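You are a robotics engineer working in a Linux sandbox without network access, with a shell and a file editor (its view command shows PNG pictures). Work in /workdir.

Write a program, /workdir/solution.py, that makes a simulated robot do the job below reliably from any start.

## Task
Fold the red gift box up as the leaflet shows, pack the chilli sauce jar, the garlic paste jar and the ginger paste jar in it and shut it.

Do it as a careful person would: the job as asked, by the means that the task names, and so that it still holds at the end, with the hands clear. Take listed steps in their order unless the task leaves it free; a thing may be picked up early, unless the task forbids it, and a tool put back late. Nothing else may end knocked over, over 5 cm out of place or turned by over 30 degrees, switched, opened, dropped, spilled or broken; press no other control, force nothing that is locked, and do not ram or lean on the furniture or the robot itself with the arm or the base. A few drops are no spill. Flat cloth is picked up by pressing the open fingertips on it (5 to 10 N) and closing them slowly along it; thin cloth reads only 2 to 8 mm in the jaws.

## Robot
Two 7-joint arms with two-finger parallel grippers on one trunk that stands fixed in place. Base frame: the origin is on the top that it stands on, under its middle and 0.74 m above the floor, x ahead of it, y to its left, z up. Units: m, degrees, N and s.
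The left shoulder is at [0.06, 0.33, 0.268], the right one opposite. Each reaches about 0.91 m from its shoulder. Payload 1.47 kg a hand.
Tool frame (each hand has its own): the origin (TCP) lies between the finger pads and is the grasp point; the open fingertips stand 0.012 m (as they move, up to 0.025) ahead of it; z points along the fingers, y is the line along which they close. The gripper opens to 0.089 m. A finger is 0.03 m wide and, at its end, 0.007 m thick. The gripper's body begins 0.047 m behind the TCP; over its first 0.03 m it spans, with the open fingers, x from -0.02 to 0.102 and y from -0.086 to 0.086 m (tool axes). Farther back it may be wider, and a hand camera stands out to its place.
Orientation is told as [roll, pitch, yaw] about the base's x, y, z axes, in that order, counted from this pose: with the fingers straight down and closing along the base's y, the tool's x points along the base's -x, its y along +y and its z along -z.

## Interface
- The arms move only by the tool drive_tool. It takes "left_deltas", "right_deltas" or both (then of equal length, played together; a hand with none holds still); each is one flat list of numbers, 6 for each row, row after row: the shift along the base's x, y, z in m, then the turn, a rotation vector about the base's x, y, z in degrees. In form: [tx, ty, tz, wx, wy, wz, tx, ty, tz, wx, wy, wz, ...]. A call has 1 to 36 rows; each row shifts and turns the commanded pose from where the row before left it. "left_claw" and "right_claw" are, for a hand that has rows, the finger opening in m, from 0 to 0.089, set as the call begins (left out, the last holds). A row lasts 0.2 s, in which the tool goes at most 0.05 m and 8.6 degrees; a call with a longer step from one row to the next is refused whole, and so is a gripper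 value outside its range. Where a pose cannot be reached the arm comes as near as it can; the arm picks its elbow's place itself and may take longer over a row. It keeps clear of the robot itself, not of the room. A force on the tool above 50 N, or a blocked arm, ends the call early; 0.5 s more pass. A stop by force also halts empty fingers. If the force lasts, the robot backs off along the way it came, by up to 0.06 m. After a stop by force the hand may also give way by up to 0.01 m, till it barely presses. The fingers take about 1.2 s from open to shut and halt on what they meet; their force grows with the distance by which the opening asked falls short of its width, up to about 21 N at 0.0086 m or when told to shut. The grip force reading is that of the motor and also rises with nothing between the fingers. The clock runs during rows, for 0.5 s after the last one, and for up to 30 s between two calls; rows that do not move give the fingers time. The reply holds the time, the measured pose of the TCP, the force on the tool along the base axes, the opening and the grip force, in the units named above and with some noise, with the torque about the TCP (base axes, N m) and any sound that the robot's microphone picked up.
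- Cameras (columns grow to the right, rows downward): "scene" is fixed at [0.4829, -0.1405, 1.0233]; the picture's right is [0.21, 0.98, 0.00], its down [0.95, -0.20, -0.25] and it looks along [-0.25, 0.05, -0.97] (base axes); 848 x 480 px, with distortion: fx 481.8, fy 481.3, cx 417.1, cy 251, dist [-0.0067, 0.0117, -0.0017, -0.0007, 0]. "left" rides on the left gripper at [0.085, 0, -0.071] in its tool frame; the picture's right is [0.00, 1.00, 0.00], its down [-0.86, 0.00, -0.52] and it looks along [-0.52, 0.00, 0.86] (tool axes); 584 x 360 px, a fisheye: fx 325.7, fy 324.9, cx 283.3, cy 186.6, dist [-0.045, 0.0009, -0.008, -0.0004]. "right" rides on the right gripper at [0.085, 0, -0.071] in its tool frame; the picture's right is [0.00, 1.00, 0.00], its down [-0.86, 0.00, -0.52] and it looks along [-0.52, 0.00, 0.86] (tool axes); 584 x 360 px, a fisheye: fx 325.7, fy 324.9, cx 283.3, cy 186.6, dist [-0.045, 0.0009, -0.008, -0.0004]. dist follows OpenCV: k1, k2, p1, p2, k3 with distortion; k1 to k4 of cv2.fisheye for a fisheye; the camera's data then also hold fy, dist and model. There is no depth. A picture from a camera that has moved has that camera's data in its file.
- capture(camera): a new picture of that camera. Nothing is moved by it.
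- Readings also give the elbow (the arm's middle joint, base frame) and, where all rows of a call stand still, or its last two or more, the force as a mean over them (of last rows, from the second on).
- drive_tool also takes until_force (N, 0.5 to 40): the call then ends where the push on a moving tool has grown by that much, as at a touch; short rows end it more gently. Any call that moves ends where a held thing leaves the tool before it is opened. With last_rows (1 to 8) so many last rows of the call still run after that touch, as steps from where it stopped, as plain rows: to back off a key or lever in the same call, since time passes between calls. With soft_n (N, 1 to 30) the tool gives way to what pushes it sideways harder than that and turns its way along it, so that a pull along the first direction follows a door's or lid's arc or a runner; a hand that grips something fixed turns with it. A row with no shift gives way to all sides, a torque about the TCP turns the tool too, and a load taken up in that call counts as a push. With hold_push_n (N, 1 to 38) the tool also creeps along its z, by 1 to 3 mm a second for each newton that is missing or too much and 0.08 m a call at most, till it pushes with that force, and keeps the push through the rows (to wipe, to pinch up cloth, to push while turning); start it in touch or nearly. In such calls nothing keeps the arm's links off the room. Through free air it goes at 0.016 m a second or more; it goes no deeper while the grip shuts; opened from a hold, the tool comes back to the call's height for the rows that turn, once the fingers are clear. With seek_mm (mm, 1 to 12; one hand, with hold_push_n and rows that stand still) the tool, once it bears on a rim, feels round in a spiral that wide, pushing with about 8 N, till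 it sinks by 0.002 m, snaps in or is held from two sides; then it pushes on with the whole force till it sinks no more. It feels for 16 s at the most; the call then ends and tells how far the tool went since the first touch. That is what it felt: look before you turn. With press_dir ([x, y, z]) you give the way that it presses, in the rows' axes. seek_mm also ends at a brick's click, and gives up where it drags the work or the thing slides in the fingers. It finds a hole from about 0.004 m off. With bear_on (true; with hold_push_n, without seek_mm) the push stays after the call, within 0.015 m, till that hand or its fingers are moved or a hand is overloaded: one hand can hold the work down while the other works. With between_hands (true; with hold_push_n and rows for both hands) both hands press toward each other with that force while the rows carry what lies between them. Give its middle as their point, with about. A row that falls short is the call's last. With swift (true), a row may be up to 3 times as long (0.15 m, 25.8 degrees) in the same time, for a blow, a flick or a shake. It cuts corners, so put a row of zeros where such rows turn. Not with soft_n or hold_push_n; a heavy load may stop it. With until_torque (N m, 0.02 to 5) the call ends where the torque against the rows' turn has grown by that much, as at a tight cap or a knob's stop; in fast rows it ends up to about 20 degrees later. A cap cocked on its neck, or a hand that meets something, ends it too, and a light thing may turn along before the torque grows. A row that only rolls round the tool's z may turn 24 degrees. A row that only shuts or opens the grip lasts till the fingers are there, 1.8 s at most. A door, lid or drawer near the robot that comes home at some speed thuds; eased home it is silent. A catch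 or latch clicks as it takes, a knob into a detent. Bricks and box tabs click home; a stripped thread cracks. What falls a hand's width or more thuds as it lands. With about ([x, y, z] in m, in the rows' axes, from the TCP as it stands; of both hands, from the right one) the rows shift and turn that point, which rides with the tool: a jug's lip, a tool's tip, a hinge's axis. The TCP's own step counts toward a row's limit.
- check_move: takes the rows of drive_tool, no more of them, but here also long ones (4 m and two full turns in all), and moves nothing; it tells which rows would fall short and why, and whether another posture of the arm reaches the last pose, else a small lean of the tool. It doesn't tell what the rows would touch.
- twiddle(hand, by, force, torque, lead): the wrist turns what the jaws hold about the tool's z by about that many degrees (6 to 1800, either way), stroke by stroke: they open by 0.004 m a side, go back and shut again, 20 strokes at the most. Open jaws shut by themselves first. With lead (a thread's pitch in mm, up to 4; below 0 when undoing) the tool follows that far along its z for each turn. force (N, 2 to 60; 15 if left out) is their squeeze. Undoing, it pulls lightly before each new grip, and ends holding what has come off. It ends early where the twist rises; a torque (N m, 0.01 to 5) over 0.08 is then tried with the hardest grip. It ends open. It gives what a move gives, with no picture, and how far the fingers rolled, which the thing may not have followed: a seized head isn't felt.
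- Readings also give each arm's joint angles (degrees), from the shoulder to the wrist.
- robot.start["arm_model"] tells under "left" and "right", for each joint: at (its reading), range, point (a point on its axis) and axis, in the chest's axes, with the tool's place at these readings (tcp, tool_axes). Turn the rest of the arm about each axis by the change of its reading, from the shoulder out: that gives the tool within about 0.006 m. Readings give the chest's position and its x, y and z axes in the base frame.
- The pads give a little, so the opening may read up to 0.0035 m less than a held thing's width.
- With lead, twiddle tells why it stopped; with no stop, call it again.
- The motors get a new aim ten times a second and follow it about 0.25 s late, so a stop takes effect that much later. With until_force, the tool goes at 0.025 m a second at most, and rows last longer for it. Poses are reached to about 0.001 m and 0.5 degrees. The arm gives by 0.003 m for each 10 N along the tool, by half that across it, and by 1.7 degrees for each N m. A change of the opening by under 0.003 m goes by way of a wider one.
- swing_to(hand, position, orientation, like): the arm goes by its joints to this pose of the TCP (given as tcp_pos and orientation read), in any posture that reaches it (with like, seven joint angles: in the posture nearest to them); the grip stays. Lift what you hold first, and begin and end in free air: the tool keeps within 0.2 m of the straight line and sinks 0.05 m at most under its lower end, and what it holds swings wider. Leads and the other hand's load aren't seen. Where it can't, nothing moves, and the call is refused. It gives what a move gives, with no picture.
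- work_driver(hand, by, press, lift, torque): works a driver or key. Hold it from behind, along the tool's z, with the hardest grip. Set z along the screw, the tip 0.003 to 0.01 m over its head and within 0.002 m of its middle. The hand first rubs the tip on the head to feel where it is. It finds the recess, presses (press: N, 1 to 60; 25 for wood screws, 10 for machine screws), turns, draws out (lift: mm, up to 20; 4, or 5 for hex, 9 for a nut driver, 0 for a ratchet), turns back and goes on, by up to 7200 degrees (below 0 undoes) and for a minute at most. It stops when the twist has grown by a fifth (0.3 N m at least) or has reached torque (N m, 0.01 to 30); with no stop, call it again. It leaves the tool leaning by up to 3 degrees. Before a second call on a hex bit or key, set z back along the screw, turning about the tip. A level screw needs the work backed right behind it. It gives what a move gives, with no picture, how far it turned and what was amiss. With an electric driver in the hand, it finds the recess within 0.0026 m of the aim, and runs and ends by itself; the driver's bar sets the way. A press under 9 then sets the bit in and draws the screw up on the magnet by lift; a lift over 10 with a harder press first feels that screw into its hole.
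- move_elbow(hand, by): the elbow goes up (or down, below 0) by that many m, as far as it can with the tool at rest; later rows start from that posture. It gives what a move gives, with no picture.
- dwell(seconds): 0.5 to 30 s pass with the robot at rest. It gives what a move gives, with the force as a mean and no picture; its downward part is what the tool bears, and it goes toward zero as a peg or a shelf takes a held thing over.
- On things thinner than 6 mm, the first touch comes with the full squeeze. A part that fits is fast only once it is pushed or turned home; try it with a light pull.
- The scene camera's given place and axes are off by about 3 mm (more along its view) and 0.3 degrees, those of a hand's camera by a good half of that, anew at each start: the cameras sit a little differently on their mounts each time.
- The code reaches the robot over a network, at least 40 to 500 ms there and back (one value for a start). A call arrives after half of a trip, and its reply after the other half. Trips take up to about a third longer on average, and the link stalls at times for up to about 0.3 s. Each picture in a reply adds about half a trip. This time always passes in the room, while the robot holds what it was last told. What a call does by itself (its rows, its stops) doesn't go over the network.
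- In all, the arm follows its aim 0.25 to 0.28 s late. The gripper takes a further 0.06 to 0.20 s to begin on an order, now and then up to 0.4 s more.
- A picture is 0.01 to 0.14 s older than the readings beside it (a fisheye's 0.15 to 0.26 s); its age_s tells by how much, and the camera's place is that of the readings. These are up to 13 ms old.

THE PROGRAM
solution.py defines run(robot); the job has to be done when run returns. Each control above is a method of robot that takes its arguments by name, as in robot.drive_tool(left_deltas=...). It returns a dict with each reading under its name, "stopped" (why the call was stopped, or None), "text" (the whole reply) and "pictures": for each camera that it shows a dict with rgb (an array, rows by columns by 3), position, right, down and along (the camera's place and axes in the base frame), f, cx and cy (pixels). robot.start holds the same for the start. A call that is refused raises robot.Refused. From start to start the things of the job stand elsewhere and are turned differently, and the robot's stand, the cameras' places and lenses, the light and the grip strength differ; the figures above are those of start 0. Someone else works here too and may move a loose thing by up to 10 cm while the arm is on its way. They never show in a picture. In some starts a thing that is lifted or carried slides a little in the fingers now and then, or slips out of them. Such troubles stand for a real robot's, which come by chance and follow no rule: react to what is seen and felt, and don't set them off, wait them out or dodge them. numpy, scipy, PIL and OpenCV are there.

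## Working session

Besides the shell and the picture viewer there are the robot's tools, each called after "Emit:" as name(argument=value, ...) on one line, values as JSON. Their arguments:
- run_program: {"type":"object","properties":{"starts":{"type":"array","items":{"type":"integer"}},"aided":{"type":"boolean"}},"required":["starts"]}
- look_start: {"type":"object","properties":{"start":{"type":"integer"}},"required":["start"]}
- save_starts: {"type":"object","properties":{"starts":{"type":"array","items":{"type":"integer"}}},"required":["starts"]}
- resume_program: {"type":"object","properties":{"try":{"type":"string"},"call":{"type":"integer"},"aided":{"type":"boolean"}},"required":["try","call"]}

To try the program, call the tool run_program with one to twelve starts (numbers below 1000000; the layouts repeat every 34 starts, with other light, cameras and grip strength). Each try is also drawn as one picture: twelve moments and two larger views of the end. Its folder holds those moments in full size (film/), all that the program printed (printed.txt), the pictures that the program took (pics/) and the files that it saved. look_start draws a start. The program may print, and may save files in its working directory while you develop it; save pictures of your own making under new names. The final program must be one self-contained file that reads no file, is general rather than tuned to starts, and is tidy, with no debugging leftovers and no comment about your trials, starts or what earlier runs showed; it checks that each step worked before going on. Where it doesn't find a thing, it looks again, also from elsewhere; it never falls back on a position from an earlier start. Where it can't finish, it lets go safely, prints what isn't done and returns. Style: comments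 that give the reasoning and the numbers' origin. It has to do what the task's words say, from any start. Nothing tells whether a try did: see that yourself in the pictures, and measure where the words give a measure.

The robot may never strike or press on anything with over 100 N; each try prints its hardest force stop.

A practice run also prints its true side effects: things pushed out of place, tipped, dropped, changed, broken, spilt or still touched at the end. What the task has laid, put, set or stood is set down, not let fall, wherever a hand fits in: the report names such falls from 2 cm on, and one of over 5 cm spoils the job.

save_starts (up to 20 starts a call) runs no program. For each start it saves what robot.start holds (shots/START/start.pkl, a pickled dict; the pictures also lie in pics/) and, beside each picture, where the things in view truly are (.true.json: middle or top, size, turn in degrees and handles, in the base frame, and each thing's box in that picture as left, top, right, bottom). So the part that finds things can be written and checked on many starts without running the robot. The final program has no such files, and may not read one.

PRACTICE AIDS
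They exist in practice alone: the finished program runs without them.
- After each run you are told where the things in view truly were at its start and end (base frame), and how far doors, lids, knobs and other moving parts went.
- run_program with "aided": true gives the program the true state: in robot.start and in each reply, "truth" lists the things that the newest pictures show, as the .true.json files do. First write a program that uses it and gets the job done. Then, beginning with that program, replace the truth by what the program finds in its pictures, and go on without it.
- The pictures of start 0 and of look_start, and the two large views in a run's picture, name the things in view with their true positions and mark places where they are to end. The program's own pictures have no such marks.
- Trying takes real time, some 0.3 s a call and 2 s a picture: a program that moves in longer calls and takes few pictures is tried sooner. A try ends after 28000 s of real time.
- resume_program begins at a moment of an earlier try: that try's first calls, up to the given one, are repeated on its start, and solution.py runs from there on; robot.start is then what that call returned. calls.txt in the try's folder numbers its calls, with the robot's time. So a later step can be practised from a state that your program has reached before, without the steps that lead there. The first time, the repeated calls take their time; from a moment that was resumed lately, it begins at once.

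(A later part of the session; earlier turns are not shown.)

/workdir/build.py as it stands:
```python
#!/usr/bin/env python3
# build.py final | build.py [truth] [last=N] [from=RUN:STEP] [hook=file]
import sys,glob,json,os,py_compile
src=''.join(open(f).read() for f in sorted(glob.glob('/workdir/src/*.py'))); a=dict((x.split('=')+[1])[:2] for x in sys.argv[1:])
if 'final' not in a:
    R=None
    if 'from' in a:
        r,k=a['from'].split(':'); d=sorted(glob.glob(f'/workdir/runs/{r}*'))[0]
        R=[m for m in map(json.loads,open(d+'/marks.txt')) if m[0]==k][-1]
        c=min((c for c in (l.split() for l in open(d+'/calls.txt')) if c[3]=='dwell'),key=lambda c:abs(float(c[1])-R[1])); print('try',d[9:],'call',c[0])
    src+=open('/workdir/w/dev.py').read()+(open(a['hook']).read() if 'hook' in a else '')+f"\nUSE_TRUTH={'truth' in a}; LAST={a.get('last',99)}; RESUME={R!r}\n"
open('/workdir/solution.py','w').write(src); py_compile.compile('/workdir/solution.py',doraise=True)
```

Emit:
resume_program(try="runs/077_start155", call=18)

```text
start 155: the program ran to its end; ended at 237 s after 111 calls; force stops 0; side effects: none; picture: runs/081_start155/film.png
truly, at the start (base frame, m): red gift box middle [0.191, 0.081, 0.002], turned 96.0 degrees; chilli sauce jar middle [-0.005, 0.228, 0.021], turned 168.0 degrees; red gift box inside top [0.187, 0.08, 0.003], turned 96.0 degrees; garlic paste jar middle [0.187, 0.428, 0.02], turned 148.0 degrees; ginger paste jar middle [0.064, -0.205, 0.02], turned -26.0 degrees; red gift box front wall middle [0.279, 0.089, 0.002], turned to -0.0 degrees (shut 90.0, open 0.0); red gift box left front ear middle [0.29, -0.03, 0.002], turned to 0.0 degrees (shut 90.0, open 0.0); red gift box right front ear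 middle [0.266, 0.209, 0.002], turned to -0.0 degrees (shut 90.0, open 0.0); red gift box left outer wall middle [0.204, -0.05, 0.002], turned to 0.0 degrees (shut 90.0, open 0.0); red gift box left wall top middle [0.207, -0.085, 0.002], turned to -0.0 degrees (shut 90.0, open 0.0); red gift box right outer wall middle [0.178, 0.211, 0.002], turned to 0.0 degrees (shut 90.0, open 0.0); red gift box left inner wall middle [0.211, -0.121, 0.002], turned to -0.0 degrees (shut 90.0, open 0.0); red gift box right inner wall middle [0.171, 0.282, 0.002], turned to -0.0 degrees (shut 90.0, open 0.0); red gift box right wall top middle [0.174, 0.247, 0.002], turned to -0.0 degrees (shut 90.0, open 0.0); red gift box back wall middle [0.102, 0.072, 0.002], turned to -0.0 degrees (shut 90.0, open 0.0); red gift box left back ear middle [0.116, -0.048, 0.002], turned to 0.0 degrees (shut 90.0, open 0.0)
truly, at the end (base frame, m): red gift box middle [0.258, 0.0, 0.002], turned 87.0 degrees; chilli sauce jar middle [0.255, 0.417, 0.02], turned 18.0 degrees; red gift box inside top [0.254, 0.0, 0.003], turned 87.0 degrees; garlic paste jar middle [0.269, 0.345, 0.02], turned 119.0 degrees; ginger paste jar middle [0.269, -0.344, 0.02], turned -101.0 degrees; red gift box right front ear middle [0.352, 0.115, 0.002], turned to 0.0 degrees (shut 90.0, open 0.0); red gift box left front ear middle [0.339, -0.124, 0.002], turned to 0.0 degrees (shut 90.0, open 0.0); red gift box right wall top middle [0.267, 0.167, 0.002], turned to 0.0 degrees (shut 90.0, open 0.0); red gift box right outer wall middle [0.265, 0.131, 0.002], turned to 0.0 degrees (shut 90.0, open 0.0); red gift box right inner wall middle [0.269, 0.202, 0.002], turned to -0.0 degrees (shut 90.0, open 0.0); red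 gift box left outer wall middle [0.251, -0.131, 0.002], turned to 0.0 degrees (shut 90.0, open 0.0); red gift box left wall top middle [0.249, -0.166, 0.002], turned to -0.0 degrees (shut 90.0, open 0.0); red gift box left inner wall middle [0.247, -0.202, 0.002], turned to -0.0 degrees (shut 90.0, open 0.0); red gift box front wall middle [0.347, -0.004, 0.002], turned to -0.3 degrees (shut 90.0, open 0.0); red gift box right back ear middle [0.177, 0.125, 0.002], turned to 0.1 degrees (shut 90.0, open 0.0); red gift box left back ear middle [0.164, -0.115, 0.002], turned to 0.0 degrees (shut 90.0, open 0.0)
truly, parts that move: red gift box front wall turns from 90 (shut) to 0 (open) degrees: -0 at the start, -0.3 to -0 on the way, -0.3 at the end; red gift box left front ear turns from 90 (shut) to 0 (open) degrees: 0 at the start, -0.3 to 0.1 on the way, 0 at the end; red gift box right front ear turns from 90 (shut) to 0 (open) degrees: -0 at the start, -0 to -0 on the way, 0 at the end; red gift box left outer wall turns from 90 (shut) to 0 (open) degrees: 0 at the start, 0 to 0 on the way, 0 at the end; red gift box left wall top turns from 90 (shut) to 0 (open) degrees: -0 at the start, -0 to -0 on the way, -0 at the end; red gift box right outer wall turns from 90 (shut) to 0 (open) degrees: 0 at the start, 0 to 0 on the way, 0 at the end; red gift box left inner wall turns from 90 (shut) to 0 (open) degrees: -0 at the start, -0 to -0 on the way, -0 at the end; red gift box right inner wall turns from 90 (shut) to 0 (open) degrees: -0 at the start, -0 to -0 on the way, -0 at the end
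240 28 to (np.float64(239.375), 'j171,y625 OK')
    on (np.float64(95.0), [255.0, 415.0, 34.0, 105.0, 28.0], 'j171,y625 OK')
    on (np.float64(95.0), [255.0, 415.0, 34.0, 90.0, 28.0], 'j171,y625 OK')
    on (np.float64(95.0), [195.0, 440.0, 34.0, 60.0, 28.0], 'j171,y625 OK')
255 28 to (np.float64(239.375), 'j172,y600 OK')
    on (np.float64(95.0), [255.0, 415.0, 34.0, 105.0, 28.0], 'j172,y600 OK')
    on (np.float64(95.0), [255.0, 415.0, 34.0, 90.0, 28.0], 'j172,y600 OK')
    on (np.float64(95.0), [195.0, 440.0, 34.0, 60.0, 28.0], 'j172,y600 OK')
270 28 to (np.float64(234.16666666666666), 'j173,y580 OK')
    on (np.float64(95.0), [255.0, 415.0, 34.0, 105.0, 28.0], 'j173,y580 OK')
    on (np.float64(95.0), [255.0, 415.0, 34.0, 90.0, 28.0], 'j173,y580 OK')
    on (np.float64(95.0), [195.0, 440.0, 34.0, 60.0, 28.0], 'j173,y580 OK')
285 35 to (np.float64(234.16666666666666), 'j170,y539 OK')
    on (np.float64(95.0), [255.0, 415.0, 34.0, 105.0, 35.0], 'j170,y539 B 10/21 at [-5, 231, 95, 285, 35] r238')
    on (np.float64(95.0), [255.0, 415.0, 34.0, 90.0, 35.0], 'j170,y539 B 10/21 at [-5, 231, 95, 285, 35] r238')
    on (np.float64(95.0), [195.0, 440.0, 34.0, 45.0, 35.0], 'j170,y539 B 10/20 at [-5, 231, 95, 285, 35] r238')
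ended 1 calls 95 cpu 11
```

```bash
cd /workdir; ./build.py final; cp solution.py w/final_082.py
```

```text
(no output)
```

Emit:
run_program(starts=[125,126,127,128,129,130,131,132,133,134,135,156])

```text
start 125: the program ran to its end; ended at 818 s after 489 calls; force stops 0; side effects: none; picture: runs/082_start125/film.png
truly, at the start (base frame, m): red gift box middle [0.165, -0.139, 0.002], turned 57.0 degrees; chilli sauce jar middle [0.196, 0.246, 0.02], turned -144.0 degrees; red gift box inside top [0.162, -0.137, 0.003], turned 57.0 degrees; garlic paste jar middle [0.261, 0.125, 0.02], turned 47.0 degrees; ginger paste jar middle [0.249, -0.393, 0.02], turned -28.0 degrees; red gift box right inner wall middle [0.275, 0.03, 0.002], turned to 0.0 degrees (shut 90.0, open 0.0); red gift box right front ear middle [0.304, -0.086, 0.002], turned to -0.0 degrees (shut 90.0, open 0.0); red gift box right wall top middle [0.256, 0.001, 0.002], turned to 0.0 degrees (shut 90.0, open 0.0); red gift box right outer wall middle [0.237, -0.029, 0.002], turned to -0.0 degrees (shut 90.0, open 0.0); red gift box front wall middle [0.24, -0.187, 0.002], turned to 0.0 degrees (shut 90.0, open 0.0); red gift box right back ear middle [0.157, 0.009, 0.002], turned to 0.0 degrees (shut 90.0, open 0.0); red gift box left front ear middle [0.173, -0.287, 0.002], turned to -0.0 degrees (shut 90.0, open 0.0)
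truly, at the end (base frame, m): red gift box right wall top middle [0.244, 0.097, 0.067], turned to 83.3 degrees (shut 90.0, open 0.0); red gift box left wall top middle [0.243, -0.094, 0.067], turned to 85.6 degrees (shut 90.0, open 0.0); red gift box right front ear middle [0.279, 0.097, 0.035], turned to 89.5 degrees (shut 90.0, open 0.0); red gift box left front ear middle [0.278, -0.094, 0.035], turned to 89.5 degrees (shut 90.0, open 0.0); red gift box right lid wing middle [0.243, 0.089, 0.04], turned to 88.0 degrees (shut 90.0, open 0.0); red gift box left lid wing middle [0.242, -0.086, 0.04], turned to 88.1 degrees (shut 90.0, open 0.0); red gift box right outer wall middle [0.244, 0.1, 0.034], turned to 89.7 degrees (shut 90.0, open 0.0); red gift box right inner wall middle [0.244, 0.094, 0.035], turned to 97.0 degrees (shut 90.0, open 0.0); red gift box left outer wall middle [0.243, -0.097, 0.034], turned to 89.6 degrees (shut 90.0, open 0.0); red gift box left inner wall middle [0.243, -0.09, 0.035], turned to 94.7 degrees (shut 90.0, open 0.0); red gift box front wall middle [0.304, 0.001, 0.034], turned to 83.8 degrees (shut 90.0, open 0.0); red gift box lid middle [0.244, 0.002, 0.064], turned to 91.0 degrees (shut 90.0, open 0.0); red gift box tuck flap middle [0.298, 0.001, 0.033], turned to 88.4 degrees (shut 90.0, open 0.0); red gift box back wall middle [0.188, 0.002, 0.034], turned to 91.2 degrees (shut 90.0, open 0.0)
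truly, parts that move: red gift box right inner wall turns from 90 (shut) to 0 (open) degrees: 0 at the start, 0 to 119.2 on the way, 97 at the end; red gift box right front ear turns from 90 (shut) to 0 (open) degrees: -0 at the start, -27.8 to 169.3 on the way, 89.5 at the end; red gift box right wall top turns from 90 (shut) to 0 (open) degrees: 0 at the start, -0.4 to 83.3 on the way, 83.3 at the end; red gift box right outer wall turns from 90 (shut) to 0 (open) degrees: -0 at the start, -0.1 to 90.4 on the way, 89.7 at the end; red gift box front wall turns from 90 (shut) to 0 (open) degrees: 0 at the start, -5.7 to 146.6 on the way, 83.8 at the end; red gift box right back ear turns from 90 (shut) to 0 (open) degrees: 0 at the start, -27.8 to 169.9 on the way, 89.5 at the end; red gift box left front ear turns from 90 (shut) to 0 (open) degrees: -0 at the start, -27.8 to 170.5 on the way, 89.5 at the end; red gift box left outer wall turns from 90 (shut) to 0 (open) degrees: -0 at the start, -0 to 90.4 on the way, 89.6 at the end
The box is folded, packed with the three jars and shut.

start 126: the program ran to its end; ended at 977 s after 585 calls; force stops 0; side effects: none; picture: runs/082_start126/film.png
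truly, at the start (base frame, m): red gift box middle [0.239, -0.197, 0.002], turned 125.0 degrees; chilli sauce jar middle [0.2, 0.135, 0.02], turned -78.0 degrees; red gift box inside top [0.236, -0.199, 0.003], turned 125.0 degrees; garlic paste jar middle [0.072, 0.169, 0.02], turned -150.0 degrees; ginger paste jar middle [0.273, -0.514, 0.02], turned -167.0 degrees; red gift box left inner wall middle [0.354, -0.363, 0.002], turned to 0.0 degrees (shut 90.0, open 0.0); red gift box front wall middle [0.312, -0.146, 0.002], turned to 0.0 degrees (shut 90.0, open 0.0); red gift box right front ear middle [0.243, -0.048, 0.002], turned to -0.0 degrees (shut 90.0, open 0.0); red gift box left wall top middle [0.334, -0.334, 0.002], turned to 0.0 degrees (shut 90.0, open 0.0); red gift box left front ear middle [0.379, -0.245, 0.002], turned to -0.0 degrees (shut 90.0, open 0.0); red gift box left outer wall middle [0.314, -0.304, 0.002], turned to -0.0 degrees (shut 90.0, open 0.0); red gift box left back ear middle [0.235, -0.345, 0.002], turned to 0.0 degrees (shut 90.0, open 0.0); red gift box right outer wall middle [0.164, -0.089, 0.002], turned to -0.0 degrees (shut 90.0, open 0.0); red gift box right wall top middle [0.144, -0.059, 0.002], turned to 0.0 degrees (shut 90.0, open 0.0); red gift box left lid wing middle [0.157, -0.388, 0.002], turned to 0.0 degrees (shut 90.0, open 0.0); red gift box right inner wall middle [0.124, -0.03, 0.002], turned to 0.0 degrees (shut 90.0, open 0.0)
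truly, at the end (base frame, m): red gift box right wall top middle [0.25, 0.097, 0.067], turned to 77.6 degrees (shut 90.0, open 0.0); red gift box left wall top middle [0.24, -0.093, 0.067], turned to 85.8 degrees (shut 90.0, open 0.0); red gift box right front ear middle [0.284, 0.096, 0.034], turned to 89.5 degrees (shut 90.0, open 0.0); red gift box left front ear middle [0.274, -0.094, 0.034], turned to 89.6 degrees (shut 90.0, open 0.0); red gift box right lid wing middle [0.249, 0.09, 0.04], turned to 88.0 degrees (shut 90.0, open 0.0); red gift box right inner wall middle [0.25, 0.094, 0.036], turned to 102.6 degrees (shut 90.0, open 0.0); red gift box right outer wall middle [0.25, 0.101, 0.034], turned to 89.8 degrees (shut 90.0, open 0.0); red gift box left lid wing middle [0.24, -0.085, 0.04], turned to 88.1 degrees (shut 90.0, open 0.0); red gift box left outer wall middle [0.24, -0.096, 0.034], turned to 89.6 degrees (shut 90.0, open 0.0); red gift box left inner wall middle [0.241, -0.089, 0.035], turned to 94.5 degrees (shut 90.0, open 0.0); red gift box lid middle [0.245, 0.002, 0.064], turned to 91.0 degrees (shut 90.0, open 0.0); red gift box front wall middle [0.304, -0.001, 0.034], turned to 86.2 degrees (shut 90.0, open 0.0); red gift box tuck flap middle [0.299, 0.0, 0.033], turned to 88.5 degrees (shut 90.0, open 0.0); red gift box back wall middle [0.19, 0.005, 0.034], turned to 91.2 degrees (shut 90.0, open 0.0)
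truly, parts that move: red gift box left inner wall turns from 90 (shut) to 0 (open) degrees: 0 at the start, 0 to 109.6 on the way, 94.5 at the end; red gift box front wall turns from 90 (shut) to 0 (open) degrees: 0 at the start, -2.6 to 147.5 on the way, 86.2 at the end; red gift box right front ear turns from 90 (shut) to 0 (open) degrees: -0 at the start, -28.7 to 168.7 on the way, 89.5 at the end; red gift box left wall top turns from 90 (shut) to 0 (open) degrees: 0 at the start, 0 to 89.8 on the way, 85.8 at the end; red gift box left front ear turns from 90 (shut) to 0 (open) degrees: -0 at the start, -28.7 to 171.1 on the way, 89.6 at the end; red gift box left outer wall turns from 90 (shut) to 0 (open) degrees: -0 at the start, -0 to 90.4 on the way, 89.6 at the end; red gift box left back ear turns from 90 (shut) to 0 (open) degrees: 0 at the start, -13.8 to 167.7 on the way, 89.5 at the end; red gift box right outer wall turns from 90 (shut) to 0 (open) degrees: -0 at the start, -0.1 to 90.4 on the way, 89.8 at the end
The box is folded, packed with the three jars and shut.

start 127: the program ran to its end; ended at 1033 s after 515 calls; force stops 0; side effects: none; picture: runs/082_start127/film.png
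truly, at the start (base frame, m): red gift box middle [0.26, -0.034, 0.002], turned 93.0 degrees; chilli sauce jar middle [0.269, 0.34, 0.02], turned -161.0 degrees; red gift box inside top [0.256, -0.034, 0.003], turned 93.0 degrees; garlic paste jar middle [0.019, 0.179, 0.02], turned -5.0 degrees; ginger paste jar middle [0.051, -0.228, 0.02], turned -70.0 degrees; red gift box front wall middle [0.349, -0.028, 0.002], turned to 0.0 degrees (shut 90.0, open 0.0); red gift box left front ear middle [0.354, -0.148, 0.002], turned to -0.0 degrees (shut 90.0, open 0.0); red gift box left outer wall middle [0.268, -0.164, 0.002], turned to -0.0 degrees (shut 90.0, open 0.0); red gift box right front ear middle [0.34, 0.091, 0.002], turned to -0.0 degrees (shut 90.0, open 0.0); red gift box left wall top middle [0.27, -0.2, 0.002], turned to 0.0 degrees (shut 90.0, open 0.0); red gift box left inner wall middle [0.272, -0.235, 0.002], turned to 0.0 degrees (shut 90.0, open 0.0); red gift box right outer wall middle [0.252, 0.097, 0.002], turned to -0.0 degrees (shut 90.0, open 0.0); red gift box back wall middle [0.171, -0.039, 0.002], turned to -0.0 degrees (shut 90.0, open 0.0); red gift box left back ear middle [0.18, -0.159, 0.002], turned to 0.0 degrees (shut 90.0, open 0.0); red gift box right inner wall middle [0.248, 0.168, 0.002], turned to 0.0 degrees (shut 90.0, open 0.0); red gift box right wall top middle [0.25, 0.133, 0.002], turned to 0.0 degrees (shut 90.0, open 0.0)
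truly, at the end (base frame, m): red gift box right wall top middle [0.249, 0.095, 0.067], turned to 79.8 degrees (shut 90.0, open 0.0); red gift box left wall top middle [0.242, -0.095, 0.067], turned to 82.6 degrees (shut 90.0, open 0.0); red gift box right front ear middle [0.283, 0.094, 0.035], turned to 89.8 degrees (shut 90.0, open 0.0); red gift box left front ear middle [0.277, -0.096, 0.035], turned to 89.6 degrees (shut 90.0, open 0.0); red gift box right lid wing middle [0.248, 0.088, 0.041], turned to 88.0 degrees (shut 90.0, open 0.0); red gift box right outer wall middle [0.249, 0.098, 0.034], turned to 89.7 degrees (shut 90.0, open 0.0); red gift box right inner wall middle [0.249, 0.092, 0.036], turned to 100.5 degrees (shut 90.0, open 0.0); red gift box left lid wing middle [0.241, -0.088, 0.041], turned to 88.0 degrees (shut 90.0, open 0.0); red gift box left outer wall middle [0.242, -0.098, 0.034], turned to 89.7 degrees (shut 90.0, open 0.0); red gift box left inner wall middle [0.242, -0.092, 0.035], turned to 97.7 degrees (shut 90.0, open 0.0); red gift box lid middle [0.245, 0.0, 0.065], turned to 90.5 degrees (shut 90.0, open 0.0); red gift box front wall middle [0.305, -0.002, 0.034], turned to 84.0 degrees (shut 90.0, open 0.0); red gift box tuck flap middle [0.299, -0.002, 0.034], turned to 88.9 degrees (shut 90.0, open 0.0)
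truly, parts that move: red gift box front wall turns from 90 (shut) to 0 (open) degrees: 0 at the start, -6 to 147.2 on the way, 84 at the end; red gift box left front ear turns from 90 (shut) to 0 (open) degrees: -0 at the start, -27.9 to 169.6 on the way, 89.6 at the end; red gift box left outer wall turns from 90 (shut) to 0 (open) degrees: -0 at the start, -0 to 90.4 on the way, 89.7 at the end; red gift box right front ear turns from 90 (shut) to 0 (open) degrees: -0 at the start, -27.9 to 171.8 on the way, 89.8 at the end; red gift box left wall top turns from 90 (shut) to 0 (open) degrees: 0 at the start, 0 to 90.3 on the way, 82.6 at the end; red gift box left inner wall turns from 90 (shut) to 0 (open) degrees: 0 at the start, 0 to 109.6 on the way, 97.7 at the end; red gift box right outer wall turns from 90 (shut) to 0 (open) degrees: -0 at the start, -0.4 to 90.4 on the way, 89.7 at the end; red gift box back wall turns from 90 (shut) to 0 (open) degrees: -0 at the start, -0 to 147.6 on the way, 91.2 at the end
The box is folded, packed with the three jars and shut.

start 128: the program ran to its end; ended at 856 s after 531 calls; force stops 1, the hardest at 50 N; side effects: none; picture: runs/082_start128/film.png
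truly, at the start (base frame, m): red gift box middle [0.184, 0.09, 0.002], turned 82.0 degrees; chilli sauce jar middle [0.289, 0.363, 0.02], turned -137.0 degrees; red gift box inside top [0.18, 0.09, 0.003], turned 82.0 degrees; garlic paste jar middle [0.136, 0.468, 0.02], turned -167.0 degrees; ginger paste jar middle [0.209, -0.179, 0.02], turned -71.0 degrees; red gift box front wall middle [0.272, 0.078, 0.002], turned to 0.0 degrees (shut 90.0, open 0.0); red gift box right front ear middle [0.287, 0.197, 0.002], turned to -0.0 degrees (shut 90.0, open 0.0); red gift box left front ear middle [0.255, -0.041, 0.002], turned to -0.0 degrees (shut 90.0, open 0.0); red gift box right inner wall middle [0.211, 0.29, 0.002], turned to 0.0 degrees (shut 90.0, open 0.0); red gift box right wall top middle [0.207, 0.255, 0.002], turned to 0.0 degrees (shut 90.0, open 0.0); red gift box right outer wall middle [0.202, 0.219, 0.002], turned to -0.0 degrees (shut 90.0, open 0.0); red gift box left outer wall middle [0.166, -0.04, 0.002], turned to -0.0 degrees (shut 90.0, open 0.0); red gift box left wall top middle [0.161, -0.076, 0.002], turned to 0.0 degrees (shut 90.0, open 0.0); red gift box left inner wall middle [0.157, -0.111, 0.002], turned to 0.0 degrees (shut 90.0, open 0.0)
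truly, at the end (base frame, m): red gift box right wall top middle [0.244, 0.094, 0.067], turned to 78.9 degrees (shut 90.0, open 0.0); red gift box left wall top middle [0.24, -0.096, 0.067], turned to 84.6 degrees (shut 90.0, open 0.0); red gift box right front ear middle [0.278, 0.093, 0.035], turned to 89.5 degrees (shut 90.0, open 0.0); red gift box left front ear middle [0.275, -0.097, 0.035], turned to 89.7 degrees (shut 90.0, open 0.0); red gift box right lid wing middle [0.242, 0.087, 0.04], turned to 88.0 degrees (shut 90.0, open 0.0); red gift box left lid wing middle [0.239, -0.089, 0.04], turned to 88.0 degrees (shut 90.0, open 0.0); red gift box right outer wall middle [0.244, 0.097, 0.034], turned to 89.7 degrees (shut 90.0, open 0.0); red gift box right inner wall middle [0.244, 0.091, 0.036], turned to 101.3 degrees (shut 90.0, open 0.0); red gift box left outer wall middle [0.24, -0.1, 0.034], turned to 89.6 degrees (shut 90.0, open 0.0); red gift box left inner wall middle [0.24, -0.093, 0.035], turned to 95.8 degrees (shut 90.0, open 0.0); red gift box front wall middle [0.302, -0.002, 0.034], turned to 83.8 degrees (shut 90.0, open 0.0); red gift box lid middle [0.242, -0.001, 0.064], turned to 91.2 degrees (shut 90.0, open 0.0); red gift box tuck flap middle [0.296, -0.002, 0.033], turned to 88.2 degrees (shut 90.0, open 0.0); red gift box back wall middle [0.186, 0.0, 0.034], turned to 91.2 degrees (shut 90.0, open 0.0)
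truly, parts that move: red gift box front wall turns from 90 (shut) to 0 (open) degrees: 0 at the start, -5.1 to 146.5 on the way, 83.8 at the end; red gift box right front ear turns from 90 (shut) to 0 (open) degrees: -0 at the start, -27 to 171.1 on the way, 89.5 at the end; red gift box left front ear turns from 90 (shut) to 0 (open) degrees: -0 at the start, -27 to 172 on the way, 89.7 at the end; red gift box right inner wall turns from 90 (shut) to 0 (open) degrees: 0 at the start, 0 to 122.3 on the way, 101.3 at the end; red gift box right wall top turns from 90 (shut) to 0 (open) degrees: 0 at the start, -0.4 to 81 on the way, 78.9 at the end; red gift box right outer wall turns from 90 (shut) to 0 (open) degrees: -0 at the start, -0.3 to 90.4 on the way, 89.7 at the end; red gift box left outer wall turns from 90 (shut) to 0 (open) degrees: -0 at the start, -0 to 90.4 on the way, 89.6 at the end; red gift box left wall top turns from 90 (shut) to 0 (open) degrees: 0 at the start, 0 to 90.4 on the way, 84.6 at the end
crease the front wall: stopped in row 3 (left hand): the force on the tool passed its limit at 50 N (the readings are from after the stop); the commanded pose is now the measured one
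pack the jars: the jar is no longer where it was
The box is folded, packed with the three jars and shut.

start 129: the program ran to its end; ended at 851 s after 513 calls; force stops 0; side effects: none; picture: runs/082_start129/film.png
truly, at the start (base frame, m): red gift box middle [0.227, -0.056, 0.002], turned 119.0 degrees; chilli sauce jar middle [0.258, 0.222, 0.02], turned 111.0 degrees; red gift box inside top [0.224, -0.058, 0.003], turned 119.0 degrees; garlic paste jar middle [0.22, 0.32, 0.02], turned 47.0 degrees; ginger paste jar middle [0.234, -0.36, 0.02], turned -4.0 degrees; red gift box left front ear middle [0.362, -0.119, 0.002], turned to -0.0 degrees (shut 90.0, open 0.0); red gift box left outer wall middle [0.29, -0.17, 0.002], turned to -0.0 degrees (shut 90.0, open 0.0); red gift box left wall top middle [0.308, -0.202, 0.002], turned to 0.0 degrees (shut 90.0, open 0.0); red gift box left inner wall middle [0.325, -0.233, 0.002], turned to 0.0 degrees (shut 90.0, open 0.0); red gift box front wall middle [0.305, -0.013, 0.002], turned to 0.0 degrees (shut 90.0, open 0.0); red gift box right front ear middle [0.247, 0.092, 0.002], turned to -0.0 degrees (shut 90.0, open 0.0); red gift box left back ear middle [0.208, -0.203, 0.002], turned to 0.0 degrees (shut 90.0, open 0.0); red gift box back wall middle [0.149, -0.098, 0.002], turned to -0.0 degrees (shut 90.0, open 0.0); red gift box right outer wall middle [0.164, 0.059, 0.002], turned to -0.0 degrees (shut 90.0, open 0.0); red gift box right wall top middle [0.147, 0.091, 0.002], turned to 0.0 degrees (shut 90.0, open 0.0); red gift box left lid wing middle [0.126, -0.238, 0.002], turned to 0.0 degrees (shut 90.0, open 0.0)
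truly, at the end (base frame, m): red gift box left wall top middle [0.238, -0.097, 0.067], turned to 84.0 degrees (shut 90.0, open 0.0); red gift box right wall top middle [0.242, 0.093, 0.067], turned to 86.2 degrees (shut 90.0, open 0.0); red gift box left lid wing middle [0.238, -0.09, 0.041], turned to 88.0 degrees (shut 90.0, open 0.0); red gift box right lid wing middle [0.241, 0.086, 0.041], turned to 88.0 degrees (shut 90.0, open 0.0); red gift box left outer wall middle [0.238, -0.1, 0.034], turned to 89.6 degrees (shut 90.0, open 0.0); red gift box right outer wall middle [0.242, 0.097, 0.034], turned to 89.6 degrees (shut 90.0, open 0.0); red gift box left inner wall middle [0.238, -0.094, 0.035], turned to 96.3 degrees (shut 90.0, open 0.0); red gift box right inner wall middle [0.242, 0.09, 0.035], turned to 94.2 degrees (shut 90.0, open 0.0); red gift box front wall middle [0.298, -0.003, 0.034], turned to 87.0 degrees (shut 90.0, open 0.0); red gift box tuck flap middle [0.294, -0.003, 0.033], turned to 88.6 degrees (shut 90.0, open 0.0); red gift box lid middle [0.24, -0.002, 0.065], turned to 90.9 degrees (shut 90.0, open 0.0); red gift box back wall middle [0.184, -0.001, 0.034], turned to 91.2 degrees (shut 90.0, open 0.0)
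truly, parts that move: red gift box left front ear turns from 90 (shut) to 0 (open) degrees: -0 at the start, -27.9 to 172 on the way, 89.5 at the end; red gift box left outer wall turns from 90 (shut) to 0 (open) degrees: -0 at the start, -0 to 90.4 on the way, 89.6 at the end; red gift box left wall top turns from 90 (shut) to 0 (open) degrees: 0 at the start, -0.7 to 90.4 on the way, 84 at the end; red gift box left inner wall turns from 90 (shut) to 0 (open) degrees: 0 at the start, -0.6 to 109.4 on the way, 96.3 at the end; red gift box front wall turns from 90 (shut) to 0 (open) degrees: 0 at the start, -6 to 146.7 on the way, 87 at the end; red gift box right front ear turns from 90 (shut) to 0 (open) degrees: -0 at the start, -27.9 to 171.5 on the way, 89.5 at the end; red gift box left back ear turns from 90 (shut) to 0 (open) degrees: 0 at the start, -25.8 to 166.2 on the way, 89.5 at the end; red gift box back wall turns from 90 (shut) to 0 (open) degrees: -0 at the start, -3.3 to 148.2 on the way, 91.2 at the end
The box is folded, packed with the three jars and shut.

start 130: the program ran to its end; ended at 904 s after 553 calls; force stops 0; side effects: none; picture: runs/082_start130/film.png
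truly, at the start (base frame, m): red gift box middle [0.257, -0.137, 0.002], turned 82.0 degrees; chilli sauce jar middle [0.252, 0.204, 0.02], turned -99.0 degrees; red gift box inside top [0.253, -0.136, 0.003], turned 82.0 degrees; garlic paste jar middle [0.077, 0.22, 0.02], turned 174.0 degrees; ginger paste jar middle [-0.004, -0.499, 0.02], turned 121.0 degrees; red gift box right front ear middle [0.361, -0.031, 0.002], turned to -0.0 degrees (shut 90.0, open 0.0); red gift box front wall middle [0.345, -0.15, 0.002], turned to -0.0 degrees (shut 90.0, open 0.0); red gift box right outer wall middle [0.275, -0.007, 0.002], turned to -0.0 degrees (shut 90.0, open 0.0); red gift box right wall top middle [0.281, 0.028, 0.002], turned to 0.0 degrees (shut 90.0, open 0.0); red gift box left front ear middle [0.326, -0.268, 0.002], turned to -0.0 degrees (shut 90.0, open 0.0); red gift box right inner wall middle [0.286, 0.063, 0.002], turned to 0.0 degrees (shut 90.0, open 0.0); red gift box left inner wall middle [0.228, -0.337, 0.002], turned to 0.0 degrees (shut 90.0, open 0.0); red gift box left wall top middle [0.233, -0.302, 0.002], turned to 0.0 degrees (shut 90.0, open 0.0); red gift box left outer wall middle [0.238, -0.267, 0.002], turned to -0.0 degrees (shut 90.0, open 0.0); red gift box right back ear middle [0.187, -0.006, 0.002], turned to 0.0 degrees (shut 90.0, open 0.0); red gift box back wall middle [0.169, -0.124, 0.002], turned to -0.0 degrees (shut 90.0, open 0.0)
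truly, at the end (base frame, m): red gift box right wall top middle [0.242, 0.096, 0.067], turned to 80.6 degrees (shut 90.0, open 0.0); red gift box left wall top middle [0.24, -0.094, 0.067], turned to 86.0 degrees (shut 90.0, open 0.0); red gift box right front ear middle [0.276, 0.096, 0.035], turned to 89.5 degrees (shut 90.0, open 0.0); red gift box left front ear middle [0.275, -0.095, 0.035], turned to 89.6 degrees (shut 90.0, open 0.0); red gift box right lid wing middle [0.241, 0.089, 0.04], turned to 88.0 degrees (shut 90.0, open 0.0); red gift box left lid wing middle [0.239, -0.087, 0.04], turned to 88.0 degrees (shut 90.0, open 0.0); red gift box right outer wall middle [0.242, 0.099, 0.034], turned to 89.7 degrees (shut 90.0, open 0.0); red gift box right inner wall middle [0.242, 0.093, 0.036], turned to 99.7 degrees (shut 90.0, open 0.0); red gift box left outer wall middle [0.24, -0.098, 0.034], turned to 89.6 degrees (shut 90.0, open 0.0); red gift box left inner wall middle [0.24, -0.091, 0.035], turned to 94.3 degrees (shut 90.0, open 0.0); red gift box front wall middle [0.301, 0.0, 0.034], turned to 84.8 degrees (shut 90.0, open 0.0); red gift box lid middle [0.241, 0.001, 0.064], turned to 91.1 degrees (shut 90.0, open 0.0); red gift box tuck flap middle [0.295, 0.0, 0.033], turned to 88.4 degrees (shut 90.0, open 0.0); red gift box back wall middle [0.185, 0.001, 0.034], turned to 91.2 degrees (shut 90.0, open 0.0)
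truly, parts that move: red gift box right front ear turns from 90 (shut) to 0 (open) degrees: -0 at the start, -30.5 to 169.3 on the way, 89.5 at the end; red gift box front wall turns from 90 (shut) to 0 (open) degrees: -0 at the start, -5.5 to 147.8 on the way, 84.8 at the end; red gift box right outer wall turns from 90 (shut) to 0 (open) degrees: -0 at the start, -0.3 to 90.4 on the way, 89.7 at the end; red gift box right wall top turns from 90 (shut) to 0 (open) degrees: 0 at the start, -0.4 to 84.3 on the way, 80.6 at the end; red gift box left front ear turns from 90 (shut) to 0 (open) degrees: -0 at the start, -30.5 to 172 on the way, 89.6 at the end; red gift box right inner wall turns from 90 (shut) to 0 (open) degrees: 0 at the start, 0 to 117.9 on the way, 99.7 at the end; red gift box left inner wall turns from 90 (shut) to 0 (open) degrees: 0 at the start, 0 to 110.2 on the way, 94.3 at the end; red gift box left wall top turns from 90 (shut) to 0 (open) degrees: 0 at the start, 0 to 91.6 on the way, 86 at the end
The box is folded, packed with the three jars and shut.

start 131: the program ran to its end; ended at 1030 s after 659 calls; force stops 0; side effects: none; picture: runs/082_start131/film.png
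truly, at the start (base frame, m): red gift box middle [0.272, -0.147, 0.002], turned 118.0 degrees; chilli sauce jar middle [0.234, 0.186, 0.02], turned 1.0 degrees; red gift box inside top [0.269, -0.149, 0.003], turned 118.0 degrees; garlic paste jar middle [0.179, 0.261, 0.02], turned -61.0 degrees; ginger paste jar middle [0.274, -0.46, 0.02], turned -96.0 degrees; red gift box right front ear middle [0.294, 0.0, 0.002], turned to -0.0 degrees (shut 90.0, open 0.0); red gift box left inner wall middle [0.366, -0.326, 0.002], turned to 0.0 degrees (shut 90.0, open 0.0); red gift box front wall middle [0.351, -0.106, 0.002], turned to 0.0 degrees (shut 90.0, open 0.0); red gift box left wall top middle [0.35, -0.295, 0.002], turned to 0.0 degrees (shut 90.0, open 0.0); red gift box left outer wall middle [0.333, -0.263, 0.002], turned to -0.0 degrees (shut 90.0, open 0.0); red gift box left front ear middle [0.406, -0.213, 0.002], turned to -0.0 degrees (shut 90.0, open 0.0); red gift box left back ear middle [0.25, -0.294, 0.002], turned to 0.0 degrees (shut 90.0, open 0.0); red gift box right outer wall middle [0.211, -0.031, 0.002], turned to -0.0 degrees (shut 90.0, open 0.0); red gift box right wall top middle [0.195, 0.0, 0.002], turned to 0.0 degrees (shut 90.0, open 0.0); red gift box right inner wall middle [0.178, 0.032, 0.002], turned to 0.0 degrees (shut 90.0, open 0.0); red gift box left lid wing middle [0.167, -0.328, 0.002], turned to 0.0 degrees (shut 90.0, open 0.0)
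truly, at the end (base frame, m): red gift box middle [0.249, -0.019, 0.002], turned 78.0 degrees; chilli sauce jar middle [0.269, 0.486, 0.02], turned 76.0 degrees; red gift box inside top [0.245, -0.019, 0.003], turned 78.0 degrees; garlic paste jar middle [0.267, 0.345, 0.02], turned -33.0 degrees; ginger paste jar middle [0.274, -0.46, 0.02], turned -96.0 degrees; red gift box right lid wing middle [0.187, 0.107, 0.118], turned to 0.3 degrees (shut 90.0, open 0.0); red gift box right front ear middle [0.305, 0.07, 0.036], turned to 80.8 degrees (shut 90.0, open 0.0); red gift box left front ear middle [0.264, -0.121, 0.036], turned to 87.4 degrees (shut 90.0, open 0.0); red gift box front wall middle [0.309, -0.032, 0.033], turned to 82.5 degrees (shut 90.0, open 0.0); red gift box right inner wall middle [0.291, 0.178, 0.007], turned to 2.6 degrees (shut 90.0, open 0.0); red gift box right wall top middle [0.284, 0.144, 0.002], turned to 6.5 degrees (shut 90.0, open 0.0); red gift box right back ear middle [0.23, 0.085, 0.038], turned to 82.4 degrees (shut 90.0, open 0.0); red gift box right outer wall middle [0.277, 0.109, 0.002], turned to 0.1 degrees (shut 90.0, open 0.0); red gift box left lid wing middle [0.141, -0.11, 0.118], turned to 0.9 degrees (shut 90.0, open 0.0); red gift box tuck flap middle [0.143, 0.003, 0.198], turned to -0.7 degrees (shut 90.0, open 0.0); red gift box left back ear middle [0.19, -0.104, 0.038], turned to 88.9 degrees (shut 90.0, open 0.0)
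truly, parts that move: red gift box right front ear turns from 90 (shut) to 0 (open) degrees: -0 at the start, -12.7 to 172 on the way, 80.8 at the end; red gift box left inner wall turns from 90 (shut) to 0 (open) degrees: 0 at the start, -0.3 to 0 on the way, -0.1 at the end; red gift box front wall turns from 90 (shut) to 0 (open) degrees: 0 at the start, -6.1 to 141.1 on the way, 82.5 at the end; red gift box left wall top turns from 90 (shut) to 0 (open) degrees: 0 at the start, -0.6 to 0 on the way, -0.1 at the end; red gift box left outer wall turns from 90 (shut) to 0 (open) degrees: -0 at the start, -0 to 0.7 on the way, 0.1 at the end; red gift box left front ear turns from 90 (shut) to 0 (open) degrees: -0 at the start, -12.7 to 167.3 on the way, 87.4 at the end; red gift box left back ear turns from 90 (shut) to 0 (open) degrees: 0 at the start, -25.3 to 170.7 on the way, 88.9 at the end; red gift box right outer wall turns from 90 (shut) to 0 (open) degrees: -0 at the start, -0.4 to 1 on the way, 0.1 at the end
Stopped: it did not work in several tries. Not done: roll a side wall in; roll a side wall in; pack the jars; crease the tuck flap; shut the lid.

start 132: the program ran to its end; ended at 869 s after 547 calls; force stops 0; side effects: none; picture: runs/082_start132/film.png
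truly, at the start (base frame, m): red gift box middle [0.228, -0.103, 0.002], turned 102.0 degrees; chilli sauce jar middle [0.291, 0.145, 0.02], turned -111.0 degrees; red gift box inside top [0.224, -0.104, 0.003], turned 102.0 degrees; garlic paste jar middle [0.095, 0.178, 0.02], turned 124.0 degrees; ginger paste jar middle [0.272, -0.419, 0.02], turned -43.0 degrees; red gift box right front ear middle [0.287, 0.033, 0.002], turned to -0.0 degrees (shut 90.0, open 0.0); red gift box front wall middle [0.314, -0.084, 0.002], turned to 0.0 degrees (shut 90.0, open 0.0); red gift box left front ear middle [0.339, -0.201, 0.002], turned to -0.0 degrees (shut 90.0, open 0.0); red gift box left inner wall middle [0.271, -0.3, 0.002], turned to 0.0 degrees (shut 90.0, open 0.0); red gift box left wall top middle [0.263, -0.266, 0.002], turned to 0.0 degrees (shut 90.0, open 0.0); red gift box left outer wall middle [0.256, -0.231, 0.002], turned to -0.0 degrees (shut 90.0, open 0.0); red gift box right outer wall middle [0.2, 0.025, 0.002], turned to -0.0 degrees (shut 90.0, open 0.0); red gift box right wall top middle [0.192, 0.06, 0.002], turned to 0.0 degrees (shut 90.0, open 0.0); red gift box right inner wall middle [0.184, 0.095, 0.002], turned to 0.0 degrees (shut 90.0, open 0.0); red gift box left back ear middle [0.168, -0.239, 0.002], turned to 0.0 degrees (shut 90.0, open 0.0); red gift box right back ear middle [0.116, -0.005, 0.002], turned to 0.0 degrees (shut 90.0, open 0.0)
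truly, at the end (base frame, m): red gift box right wall top middle [0.243, 0.094, 0.067], turned to 82.4 degrees (shut 90.0, open 0.0); red gift box left wall top middle [0.239, -0.096, 0.067], turned to 83.7 degrees (shut 90.0, open 0.0); red gift box left front ear middle [0.273, -0.096, 0.035], turned to 89.5 degrees (shut 90.0, open 0.0); red gift box right front ear middle [0.277, 0.094, 0.035], turned to 89.6 degrees (shut 90.0, open 0.0); red gift box right lid wing middle [0.241, 0.087, 0.041], turned to 88.0 degrees (shut 90.0, open 0.0); red gift box left lid wing middle [0.238, -0.088, 0.041], turned to 88.0 degrees (shut 90.0, open 0.0); red gift box right outer wall middle [0.243, 0.098, 0.034], turned to 89.7 degrees (shut 90.0, open 0.0); red gift box right inner wall middle [0.242, 0.091, 0.035], turned to 97.9 degrees (shut 90.0, open 0.0); red gift box left outer wall middle [0.239, -0.099, 0.034], turned to 89.6 degrees (shut 90.0, open 0.0); red gift box left inner wall middle [0.239, -0.093, 0.035], turned to 96.6 degrees (shut 90.0, open 0.0); red gift box front wall middle [0.3, -0.002, 0.034], turned to 84.7 degrees (shut 90.0, open 0.0); red gift box tuck flap middle [0.295, -0.002, 0.033], turned to 88.6 degrees (shut 90.0, open 0.0); red gift box lid middle [0.24, -0.001, 0.065], turned to 90.9 degrees (shut 90.0, open 0.0); red gift box back wall middle [0.185, 0.0, 0.034], turned to 91.2 degrees (shut 90.0, open 0.0)
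truly, parts that move: red gift box right front ear turns from 90 (shut) to 0 (open) degrees: -0 at the start, -13.2 to 172 on the way, 89.6 at the end; red gift box front wall turns from 90 (shut) to 0 (open) degrees: 0 at the start, -4.6 to 141.3 on the way, 84.7 at the end; red gift box left front ear turns from 90 (shut) to 0 (open) degrees: -0 at the start, -13.2 to 170 on the way, 89.5 at the end; red gift box left inner wall turns from 90 (shut) to 0 (open) degrees: 0 at the start, -0.1 to 110.3 on the way, 96.6 at the end; red gift box left wall top turns from 90 (shut) to 0 (open) degrees: 0 at the start, 0 to 91.1 on the way, 83.7 at the end; red gift box left outer wall turns from 90 (shut) to 0 (open) degrees: -0 at the start, -0 to 90.4 on the way, 89.6 at the end; red gift box right outer wall turns from 90 (shut) to 0 (open) degrees: -0 at the start, -0.1 to 90.4 on the way, 89.7 at the end; red gift box right wall top turns from 90 (shut) to 0 (open) degrees: 0 at the start, -0.5 to 82.4 on the way, 82.4 at the end
clear the table: the jar is no longer where it was
The box is folded, packed with the three jars and shut.

start 133: the program ran to its end; ended at 927 s after 504 calls; force stops 0; side effects: none; picture: runs/082_start133/film.png
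truly, at the start (base frame, m): red gift box middle [0.216, 0.115, 0.002], turned 84.0 degrees; chilli sauce jar middle [0.356, 0.301, 0.02], turned -44.0 degrees; red gift box inside top [0.212, 0.116, 0.003], turned 84.0 degrees; garlic paste jar middle [0.269, 0.414, 0.02], turned 6.0 degrees; ginger paste jar middle [0.331, -0.362, 0.02], turned 75.0 degrees; red gift box left front ear middle [0.291, -0.013, 0.002], turned to -0.0 degrees (shut 90.0, open 0.0); red gift box front wall middle [0.305, 0.106, 0.002], turned to 0.0 degrees (shut 90.0, open 0.0); red gift box right inner wall middle [0.237, 0.316, 0.002], turned to 0.0 degrees (shut 90.0, open 0.0); red gift box right front ear middle [0.316, 0.226, 0.002], turned to -0.0 degrees (shut 90.0, open 0.0); red gift box left outer wall middle [0.203, -0.015, 0.002], turned to -0.0 degrees (shut 90.0, open 0.0); red gift box left wall top middle [0.199, -0.05, 0.002], turned to 0.0 degrees (shut 90.0, open 0.0); red gift box right wall top middle [0.234, 0.281, 0.002], turned to 0.0 degrees (shut 90.0, open 0.0); red gift box left inner wall middle [0.196, -0.086, 0.002], turned to 0.0 degrees (shut 90.0, open 0.0); red gift box right outer wall middle [0.23, 0.246, 0.002], turned to -0.0 degrees (shut 90.0, open 0.0)
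truly, at the end (base frame, m): red gift box right wall top middle [0.241, 0.095, 0.067], turned to 86.2 degrees (shut 90.0, open 0.0); red gift box left wall top middle [0.239, -0.095, 0.067], turned to 84.2 degrees (shut 90.0, open 0.0); red gift box right front ear middle [0.276, 0.095, 0.035], turned to 89.6 degrees (shut 90.0, open 0.0); red gift box left front ear middle [0.273, -0.095, 0.035], turned to 89.5 degrees (shut 90.0, open 0.0); red gift box right lid wing middle [0.241, 0.088, 0.041], turned to 88.0 degrees (shut 90.0, open 0.0); red gift box left lid wing middle [0.238, -0.088, 0.041], turned to 88.0 degrees (shut 90.0, open 0.0); red gift box right outer wall middle [0.242, 0.099, 0.034], turned to 89.6 degrees (shut 90.0, open 0.0); red gift box right inner wall middle [0.241, 0.092, 0.035], turned to 94.1 degrees (shut 90.0, open 0.0); red gift box left outer wall middle [0.239, -0.098, 0.034], turned to 89.6 degrees (shut 90.0, open 0.0); red gift box left inner wall middle [0.239, -0.092, 0.035], turned to 96.1 degrees (shut 90.0, open 0.0); red gift box front wall middle [0.299, -0.001, 0.034], turned to 84.8 degrees (shut 90.0, open 0.0); red gift box tuck flap middle [0.294, -0.001, 0.034], turned to 88.9 degrees (shut 90.0, open 0.0); red gift box lid middle [0.24, 0.0, 0.065], turned to 90.5 degrees (shut 90.0, open 0.0)
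truly, parts that move: red gift box left front ear turns from 90 (shut) to 0 (open) degrees: -0 at the start, -34.2 to 169.4 on the way, 89.5 at the end; red gift box front wall turns from 90 (shut) to 0 (open) degrees: 0 at the start, -4.8 to 148.7 on the way, 84.8 at the end; red gift box right inner wall turns from 90 (shut) to 0 (open) degrees: 0 at the start, 0 to 108.6 on the way, 94.1 at the end; red gift box right front ear turns from 90 (shut) to 0 (open) degrees: -0 at the start, -34.2 to 171.4 on the way, 89.6 at the end; red gift box left outer wall turns from 90 (shut) to 0 (open) degrees: -0 at the start, -0 to 90.4 on the way, 89.6 at the end; red gift box left wall top turns from 90 (shut) to 0 (open) degrees: 0 at the start, -0.1 to 90.3 on the way, 84.2 at the end; red gift box right wall top turns from 90 (shut) to 0 (open) degrees: 0 at the start, -0.4 to 86.6 on the way, 86.2 at the end; red gift box left inner wall turns from 90 (shut) to 0 (open) degrees: 0 at the start, 0 to 110.3 on the way, 96.1 at the end
pack the jars: the jar is no longer where it was
The box is folded, packed with the three jars and shut.

start 134: the program ran to its end; ended at 855 s after 520 calls; force stops 1, the hardest at 50 N; side effects: none; picture: runs/082_start134/film.png
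truly, at the start (base frame, m): red gift box middle [0.186, -0.085, 0.002], turned 75.0 degrees; chilli sauce jar middle [0.295, 0.238, 0.02], turned -95.0 degrees; red gift box inside top [0.182, -0.084, 0.003], turned 75.0 degrees; garlic paste jar middle [0.195, 0.277, 0.02], turned -35.0 degrees; ginger paste jar middle [0.188, -0.426, 0.02], turned 108.0 degrees; red gift box left front ear middle [0.24, -0.223, 0.002], turned to -0.0 degrees (shut 90.0, open 0.0); red gift box front wall middle [0.271, -0.108, 0.002], turned to 0.0 degrees (shut 90.0, open 0.0); red gift box right inner wall middle [0.237, 0.11, 0.002], turned to 0.0 degrees (shut 90.0, open 0.0); red gift box right front ear middle [0.301, 0.009, 0.002], turned to -0.0 degrees (shut 90.0, open 0.0); red gift box right wall top middle [0.228, 0.076, 0.002], turned to 0.0 degrees (shut 90.0, open 0.0); red gift box right outer wall middle [0.219, 0.042, 0.002], turned to -0.0 degrees (shut 90.0, open 0.0); red gift box left outer wall middle [0.152, -0.212, 0.002], turned to -0.0 degrees (shut 90.0, open 0.0); red gift box left wall top middle [0.143, -0.246, 0.002], turned to 0.0 degrees (shut 90.0, open 0.0); red gift box left inner wall middle [0.134, -0.28, 0.002], turned to 0.0 degrees (shut 90.0, open 0.0); red gift box right back ear middle [0.132, 0.054, 0.002], turned to 0.0 degrees (shut 90.0, open 0.0)
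truly, at the end (base frame, m): red gift box middle [0.241, -0.002, 0.002], turned 89.0 degrees; red gift box right wall top middle [0.243, 0.093, 0.067], turned to 82.4 degrees (shut 90.0, open 0.0); red gift box left wall top middle [0.239, -0.097, 0.067], turned to 81.1 degrees (shut 90.0, open 0.0); red gift box right front ear middle [0.279, 0.092, 0.035], turned to 89.8 degrees (shut 90.0, open 0.0); red gift box left front ear middle [0.274, -0.098, 0.035], turned to 89.5 degrees (shut 90.0, open 0.0); red gift box right lid wing middle [0.242, 0.086, 0.04], turned to 88.1 degrees (shut 90.0, open 0.0); red gift box right outer wall middle [0.244, 0.096, 0.034], turned to 90.2 degrees (shut 90.0, open 0.0); red gift box left lid wing middle [0.238, -0.089, 0.04], turned to 88.7 degrees (shut 90.0, open 0.0); red gift box right inner wall middle [0.243, 0.09, 0.035], turned to 97.9 degrees (shut 90.0, open 0.0); red gift box left outer wall middle [0.239, -0.1, 0.034], turned to 89.7 degrees (shut 90.0, open 0.0); red gift box left inner wall middle [0.239, -0.093, 0.036], turned to 98.6 degrees (shut 90.0, open 0.0); red gift box front wall middle [0.301, -0.003, 0.034], turned to 83.4 degrees (shut 90.0, open 0.0); red gift box tuck flap middle [0.295, -0.003, 0.033], turned to 88.2 degrees (shut 90.0, open 0.0); red gift box lid middle [0.241, -0.002, 0.064], turned to 91.2 degrees (shut 90.0, open 0.0); red gift box back wall middle [0.185, 0.0, 0.034], turned to 91.2 degrees (shut 90.0, open 0.0)
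truly, parts that move: red gift box left front ear turns from 90 (shut) to 0 (open) degrees: -0 at the start, -13.4 to 166.8 on the way, 89.5 at the end; red gift box front wall turns from 90 (shut) to 0 (open) degrees: 0 at the start, -5.5 to 141.4 on the way, 83.4 at the end; red gift box right inner wall turns from 90 (shut) to 0 (open) degrees: 0 at the start, 0 to 120.7 on the way, 97.9 at the end; red gift box right front ear turns from 90 (shut) to 0 (open) degrees: -0 at the start, -13.4 to 169.2 on the way, 89.8 at the end; red gift box right wall top turns from 90 (shut) to 0 (open) degrees: 0 at the start, -0.4 to 82.4 on the way, 82.4 at the end; red gift box right outer wall turns from 90 (shut) to 0 (open) degrees: -0 at the start, -0.2 to 90.4 on the way, 90.2 at the end; red gift box left outer wall turns from 90 (shut) to 0 (open) degrees: -0 at the start, -0 to 90.5 on the way, 89.7 at the end; red gift box left wall top turns from 90 (shut) to 0 (open) degrees: 0 at the start, -0.1 to 90.3 on the way, 81.1 at the end
crease the front wall: stopped in row 4 (left hand): the force on the tool passed its limit at 50 N (the readings are from after the stop); the commanded pose is now the measured one
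The box is folded, packed with the three jars and shut.

start 135: the program ran to its end; ended at 987 s after 506 calls; force stops 0; side effects: none; picture: runs/082_start135/film.png
truly, at the start (base frame, m): red gift box middle [0.259, 0.008, 0.002], turned 102.0 degrees; chilli sauce jar middle [0.113, 0.177, 0.02], turned 51.0 degrees; red gift box inside top [0.255, 0.007, 0.003], turned 102.0 degrees; garlic paste jar middle [0.34, 0.27, 0.02], turned 38.0 degrees; ginger paste jar middle [0.3, -0.341, 0.02], turned 59.0 degrees; red gift box right front ear middle [0.32, 0.144, 0.002], turned to -0.0 degrees (shut 90.0, open 0.0); red gift box right wall top middle [0.225, 0.171, 0.002], turned to 0.0 degrees (shut 90.0, open 0.0); red gift box right inner wall middle [0.217, 0.206, 0.002], turned to 0.0 degrees (shut 90.0, open 0.0); red gift box left front ear middle [0.369, -0.091, 0.002], turned to -0.0 degrees (shut 90.0, open 0.0); red gift box right outer wall middle [0.232, 0.136, 0.002], turned to -0.0 degrees (shut 90.0, open 0.0); red gift box front wall middle [0.346, 0.026, 0.002], turned to 0.0 degrees (shut 90.0, open 0.0); red gift box left wall top middle [0.293, -0.155, 0.002], turned to 0.0 degrees (shut 90.0, open 0.0); red gift box left outer wall middle [0.286, -0.12, 0.002], turned to -0.0 degrees (shut 90.0, open 0.0); red gift box left inner wall middle [0.3, -0.19, 0.002], turned to 0.0 degrees (shut 90.0, open 0.0); red gift box left back ear middle [0.198, -0.127, 0.002], turned to 0.0 degrees (shut 90.0, open 0.0); red gift box right back ear middle [0.148, 0.108, 0.002], turned to 0.0 degrees (shut 90.0, open 0.0)
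truly, at the end (base frame, m): red gift box right wall top middle [0.247, 0.094, 0.067], turned to 86.7 degrees (shut 90.0, open 0.0); red gift box left wall top middle [0.243, -0.096, 0.067], turned to 86.5 degrees (shut 90.0, open 0.0); red gift box right lid wing middle [0.246, 0.087, 0.04], turned to 88.0 degrees (shut 90.0, open 0.0); red gift box left lid wing middle [0.242, -0.089, 0.04], turned to 88.0 degrees (shut 90.0, open 0.0); red gift box right outer wall middle [0.247, 0.098, 0.034], turned to 89.6 degrees (shut 90.0, open 0.0); red gift box left outer wall middle [0.243, -0.099, 0.034], turned to 89.6 degrees (shut 90.0, open 0.0); red gift box right inner wall middle [0.247, 0.091, 0.035], turned to 93.7 degrees (shut 90.0, open 0.0); red gift box left inner wall middle [0.243, -0.093, 0.035], turned to 93.8 degrees (shut 90.0, open 0.0); red gift box front wall middle [0.303, -0.002, 0.034], turned to 87.8 degrees (shut 90.0, open 0.0); red gift box lid middle [0.245, -0.001, 0.064], turned to 91.2 degrees (shut 90.0, open 0.0); red gift box tuck flap middle [0.299, -0.002, 0.033], turned to 88.4 degrees (shut 90.0, open 0.0); red gift box back wall middle [0.189, 0.0, 0.034], turned to 91.2 degrees (shut 90.0, open 0.0)
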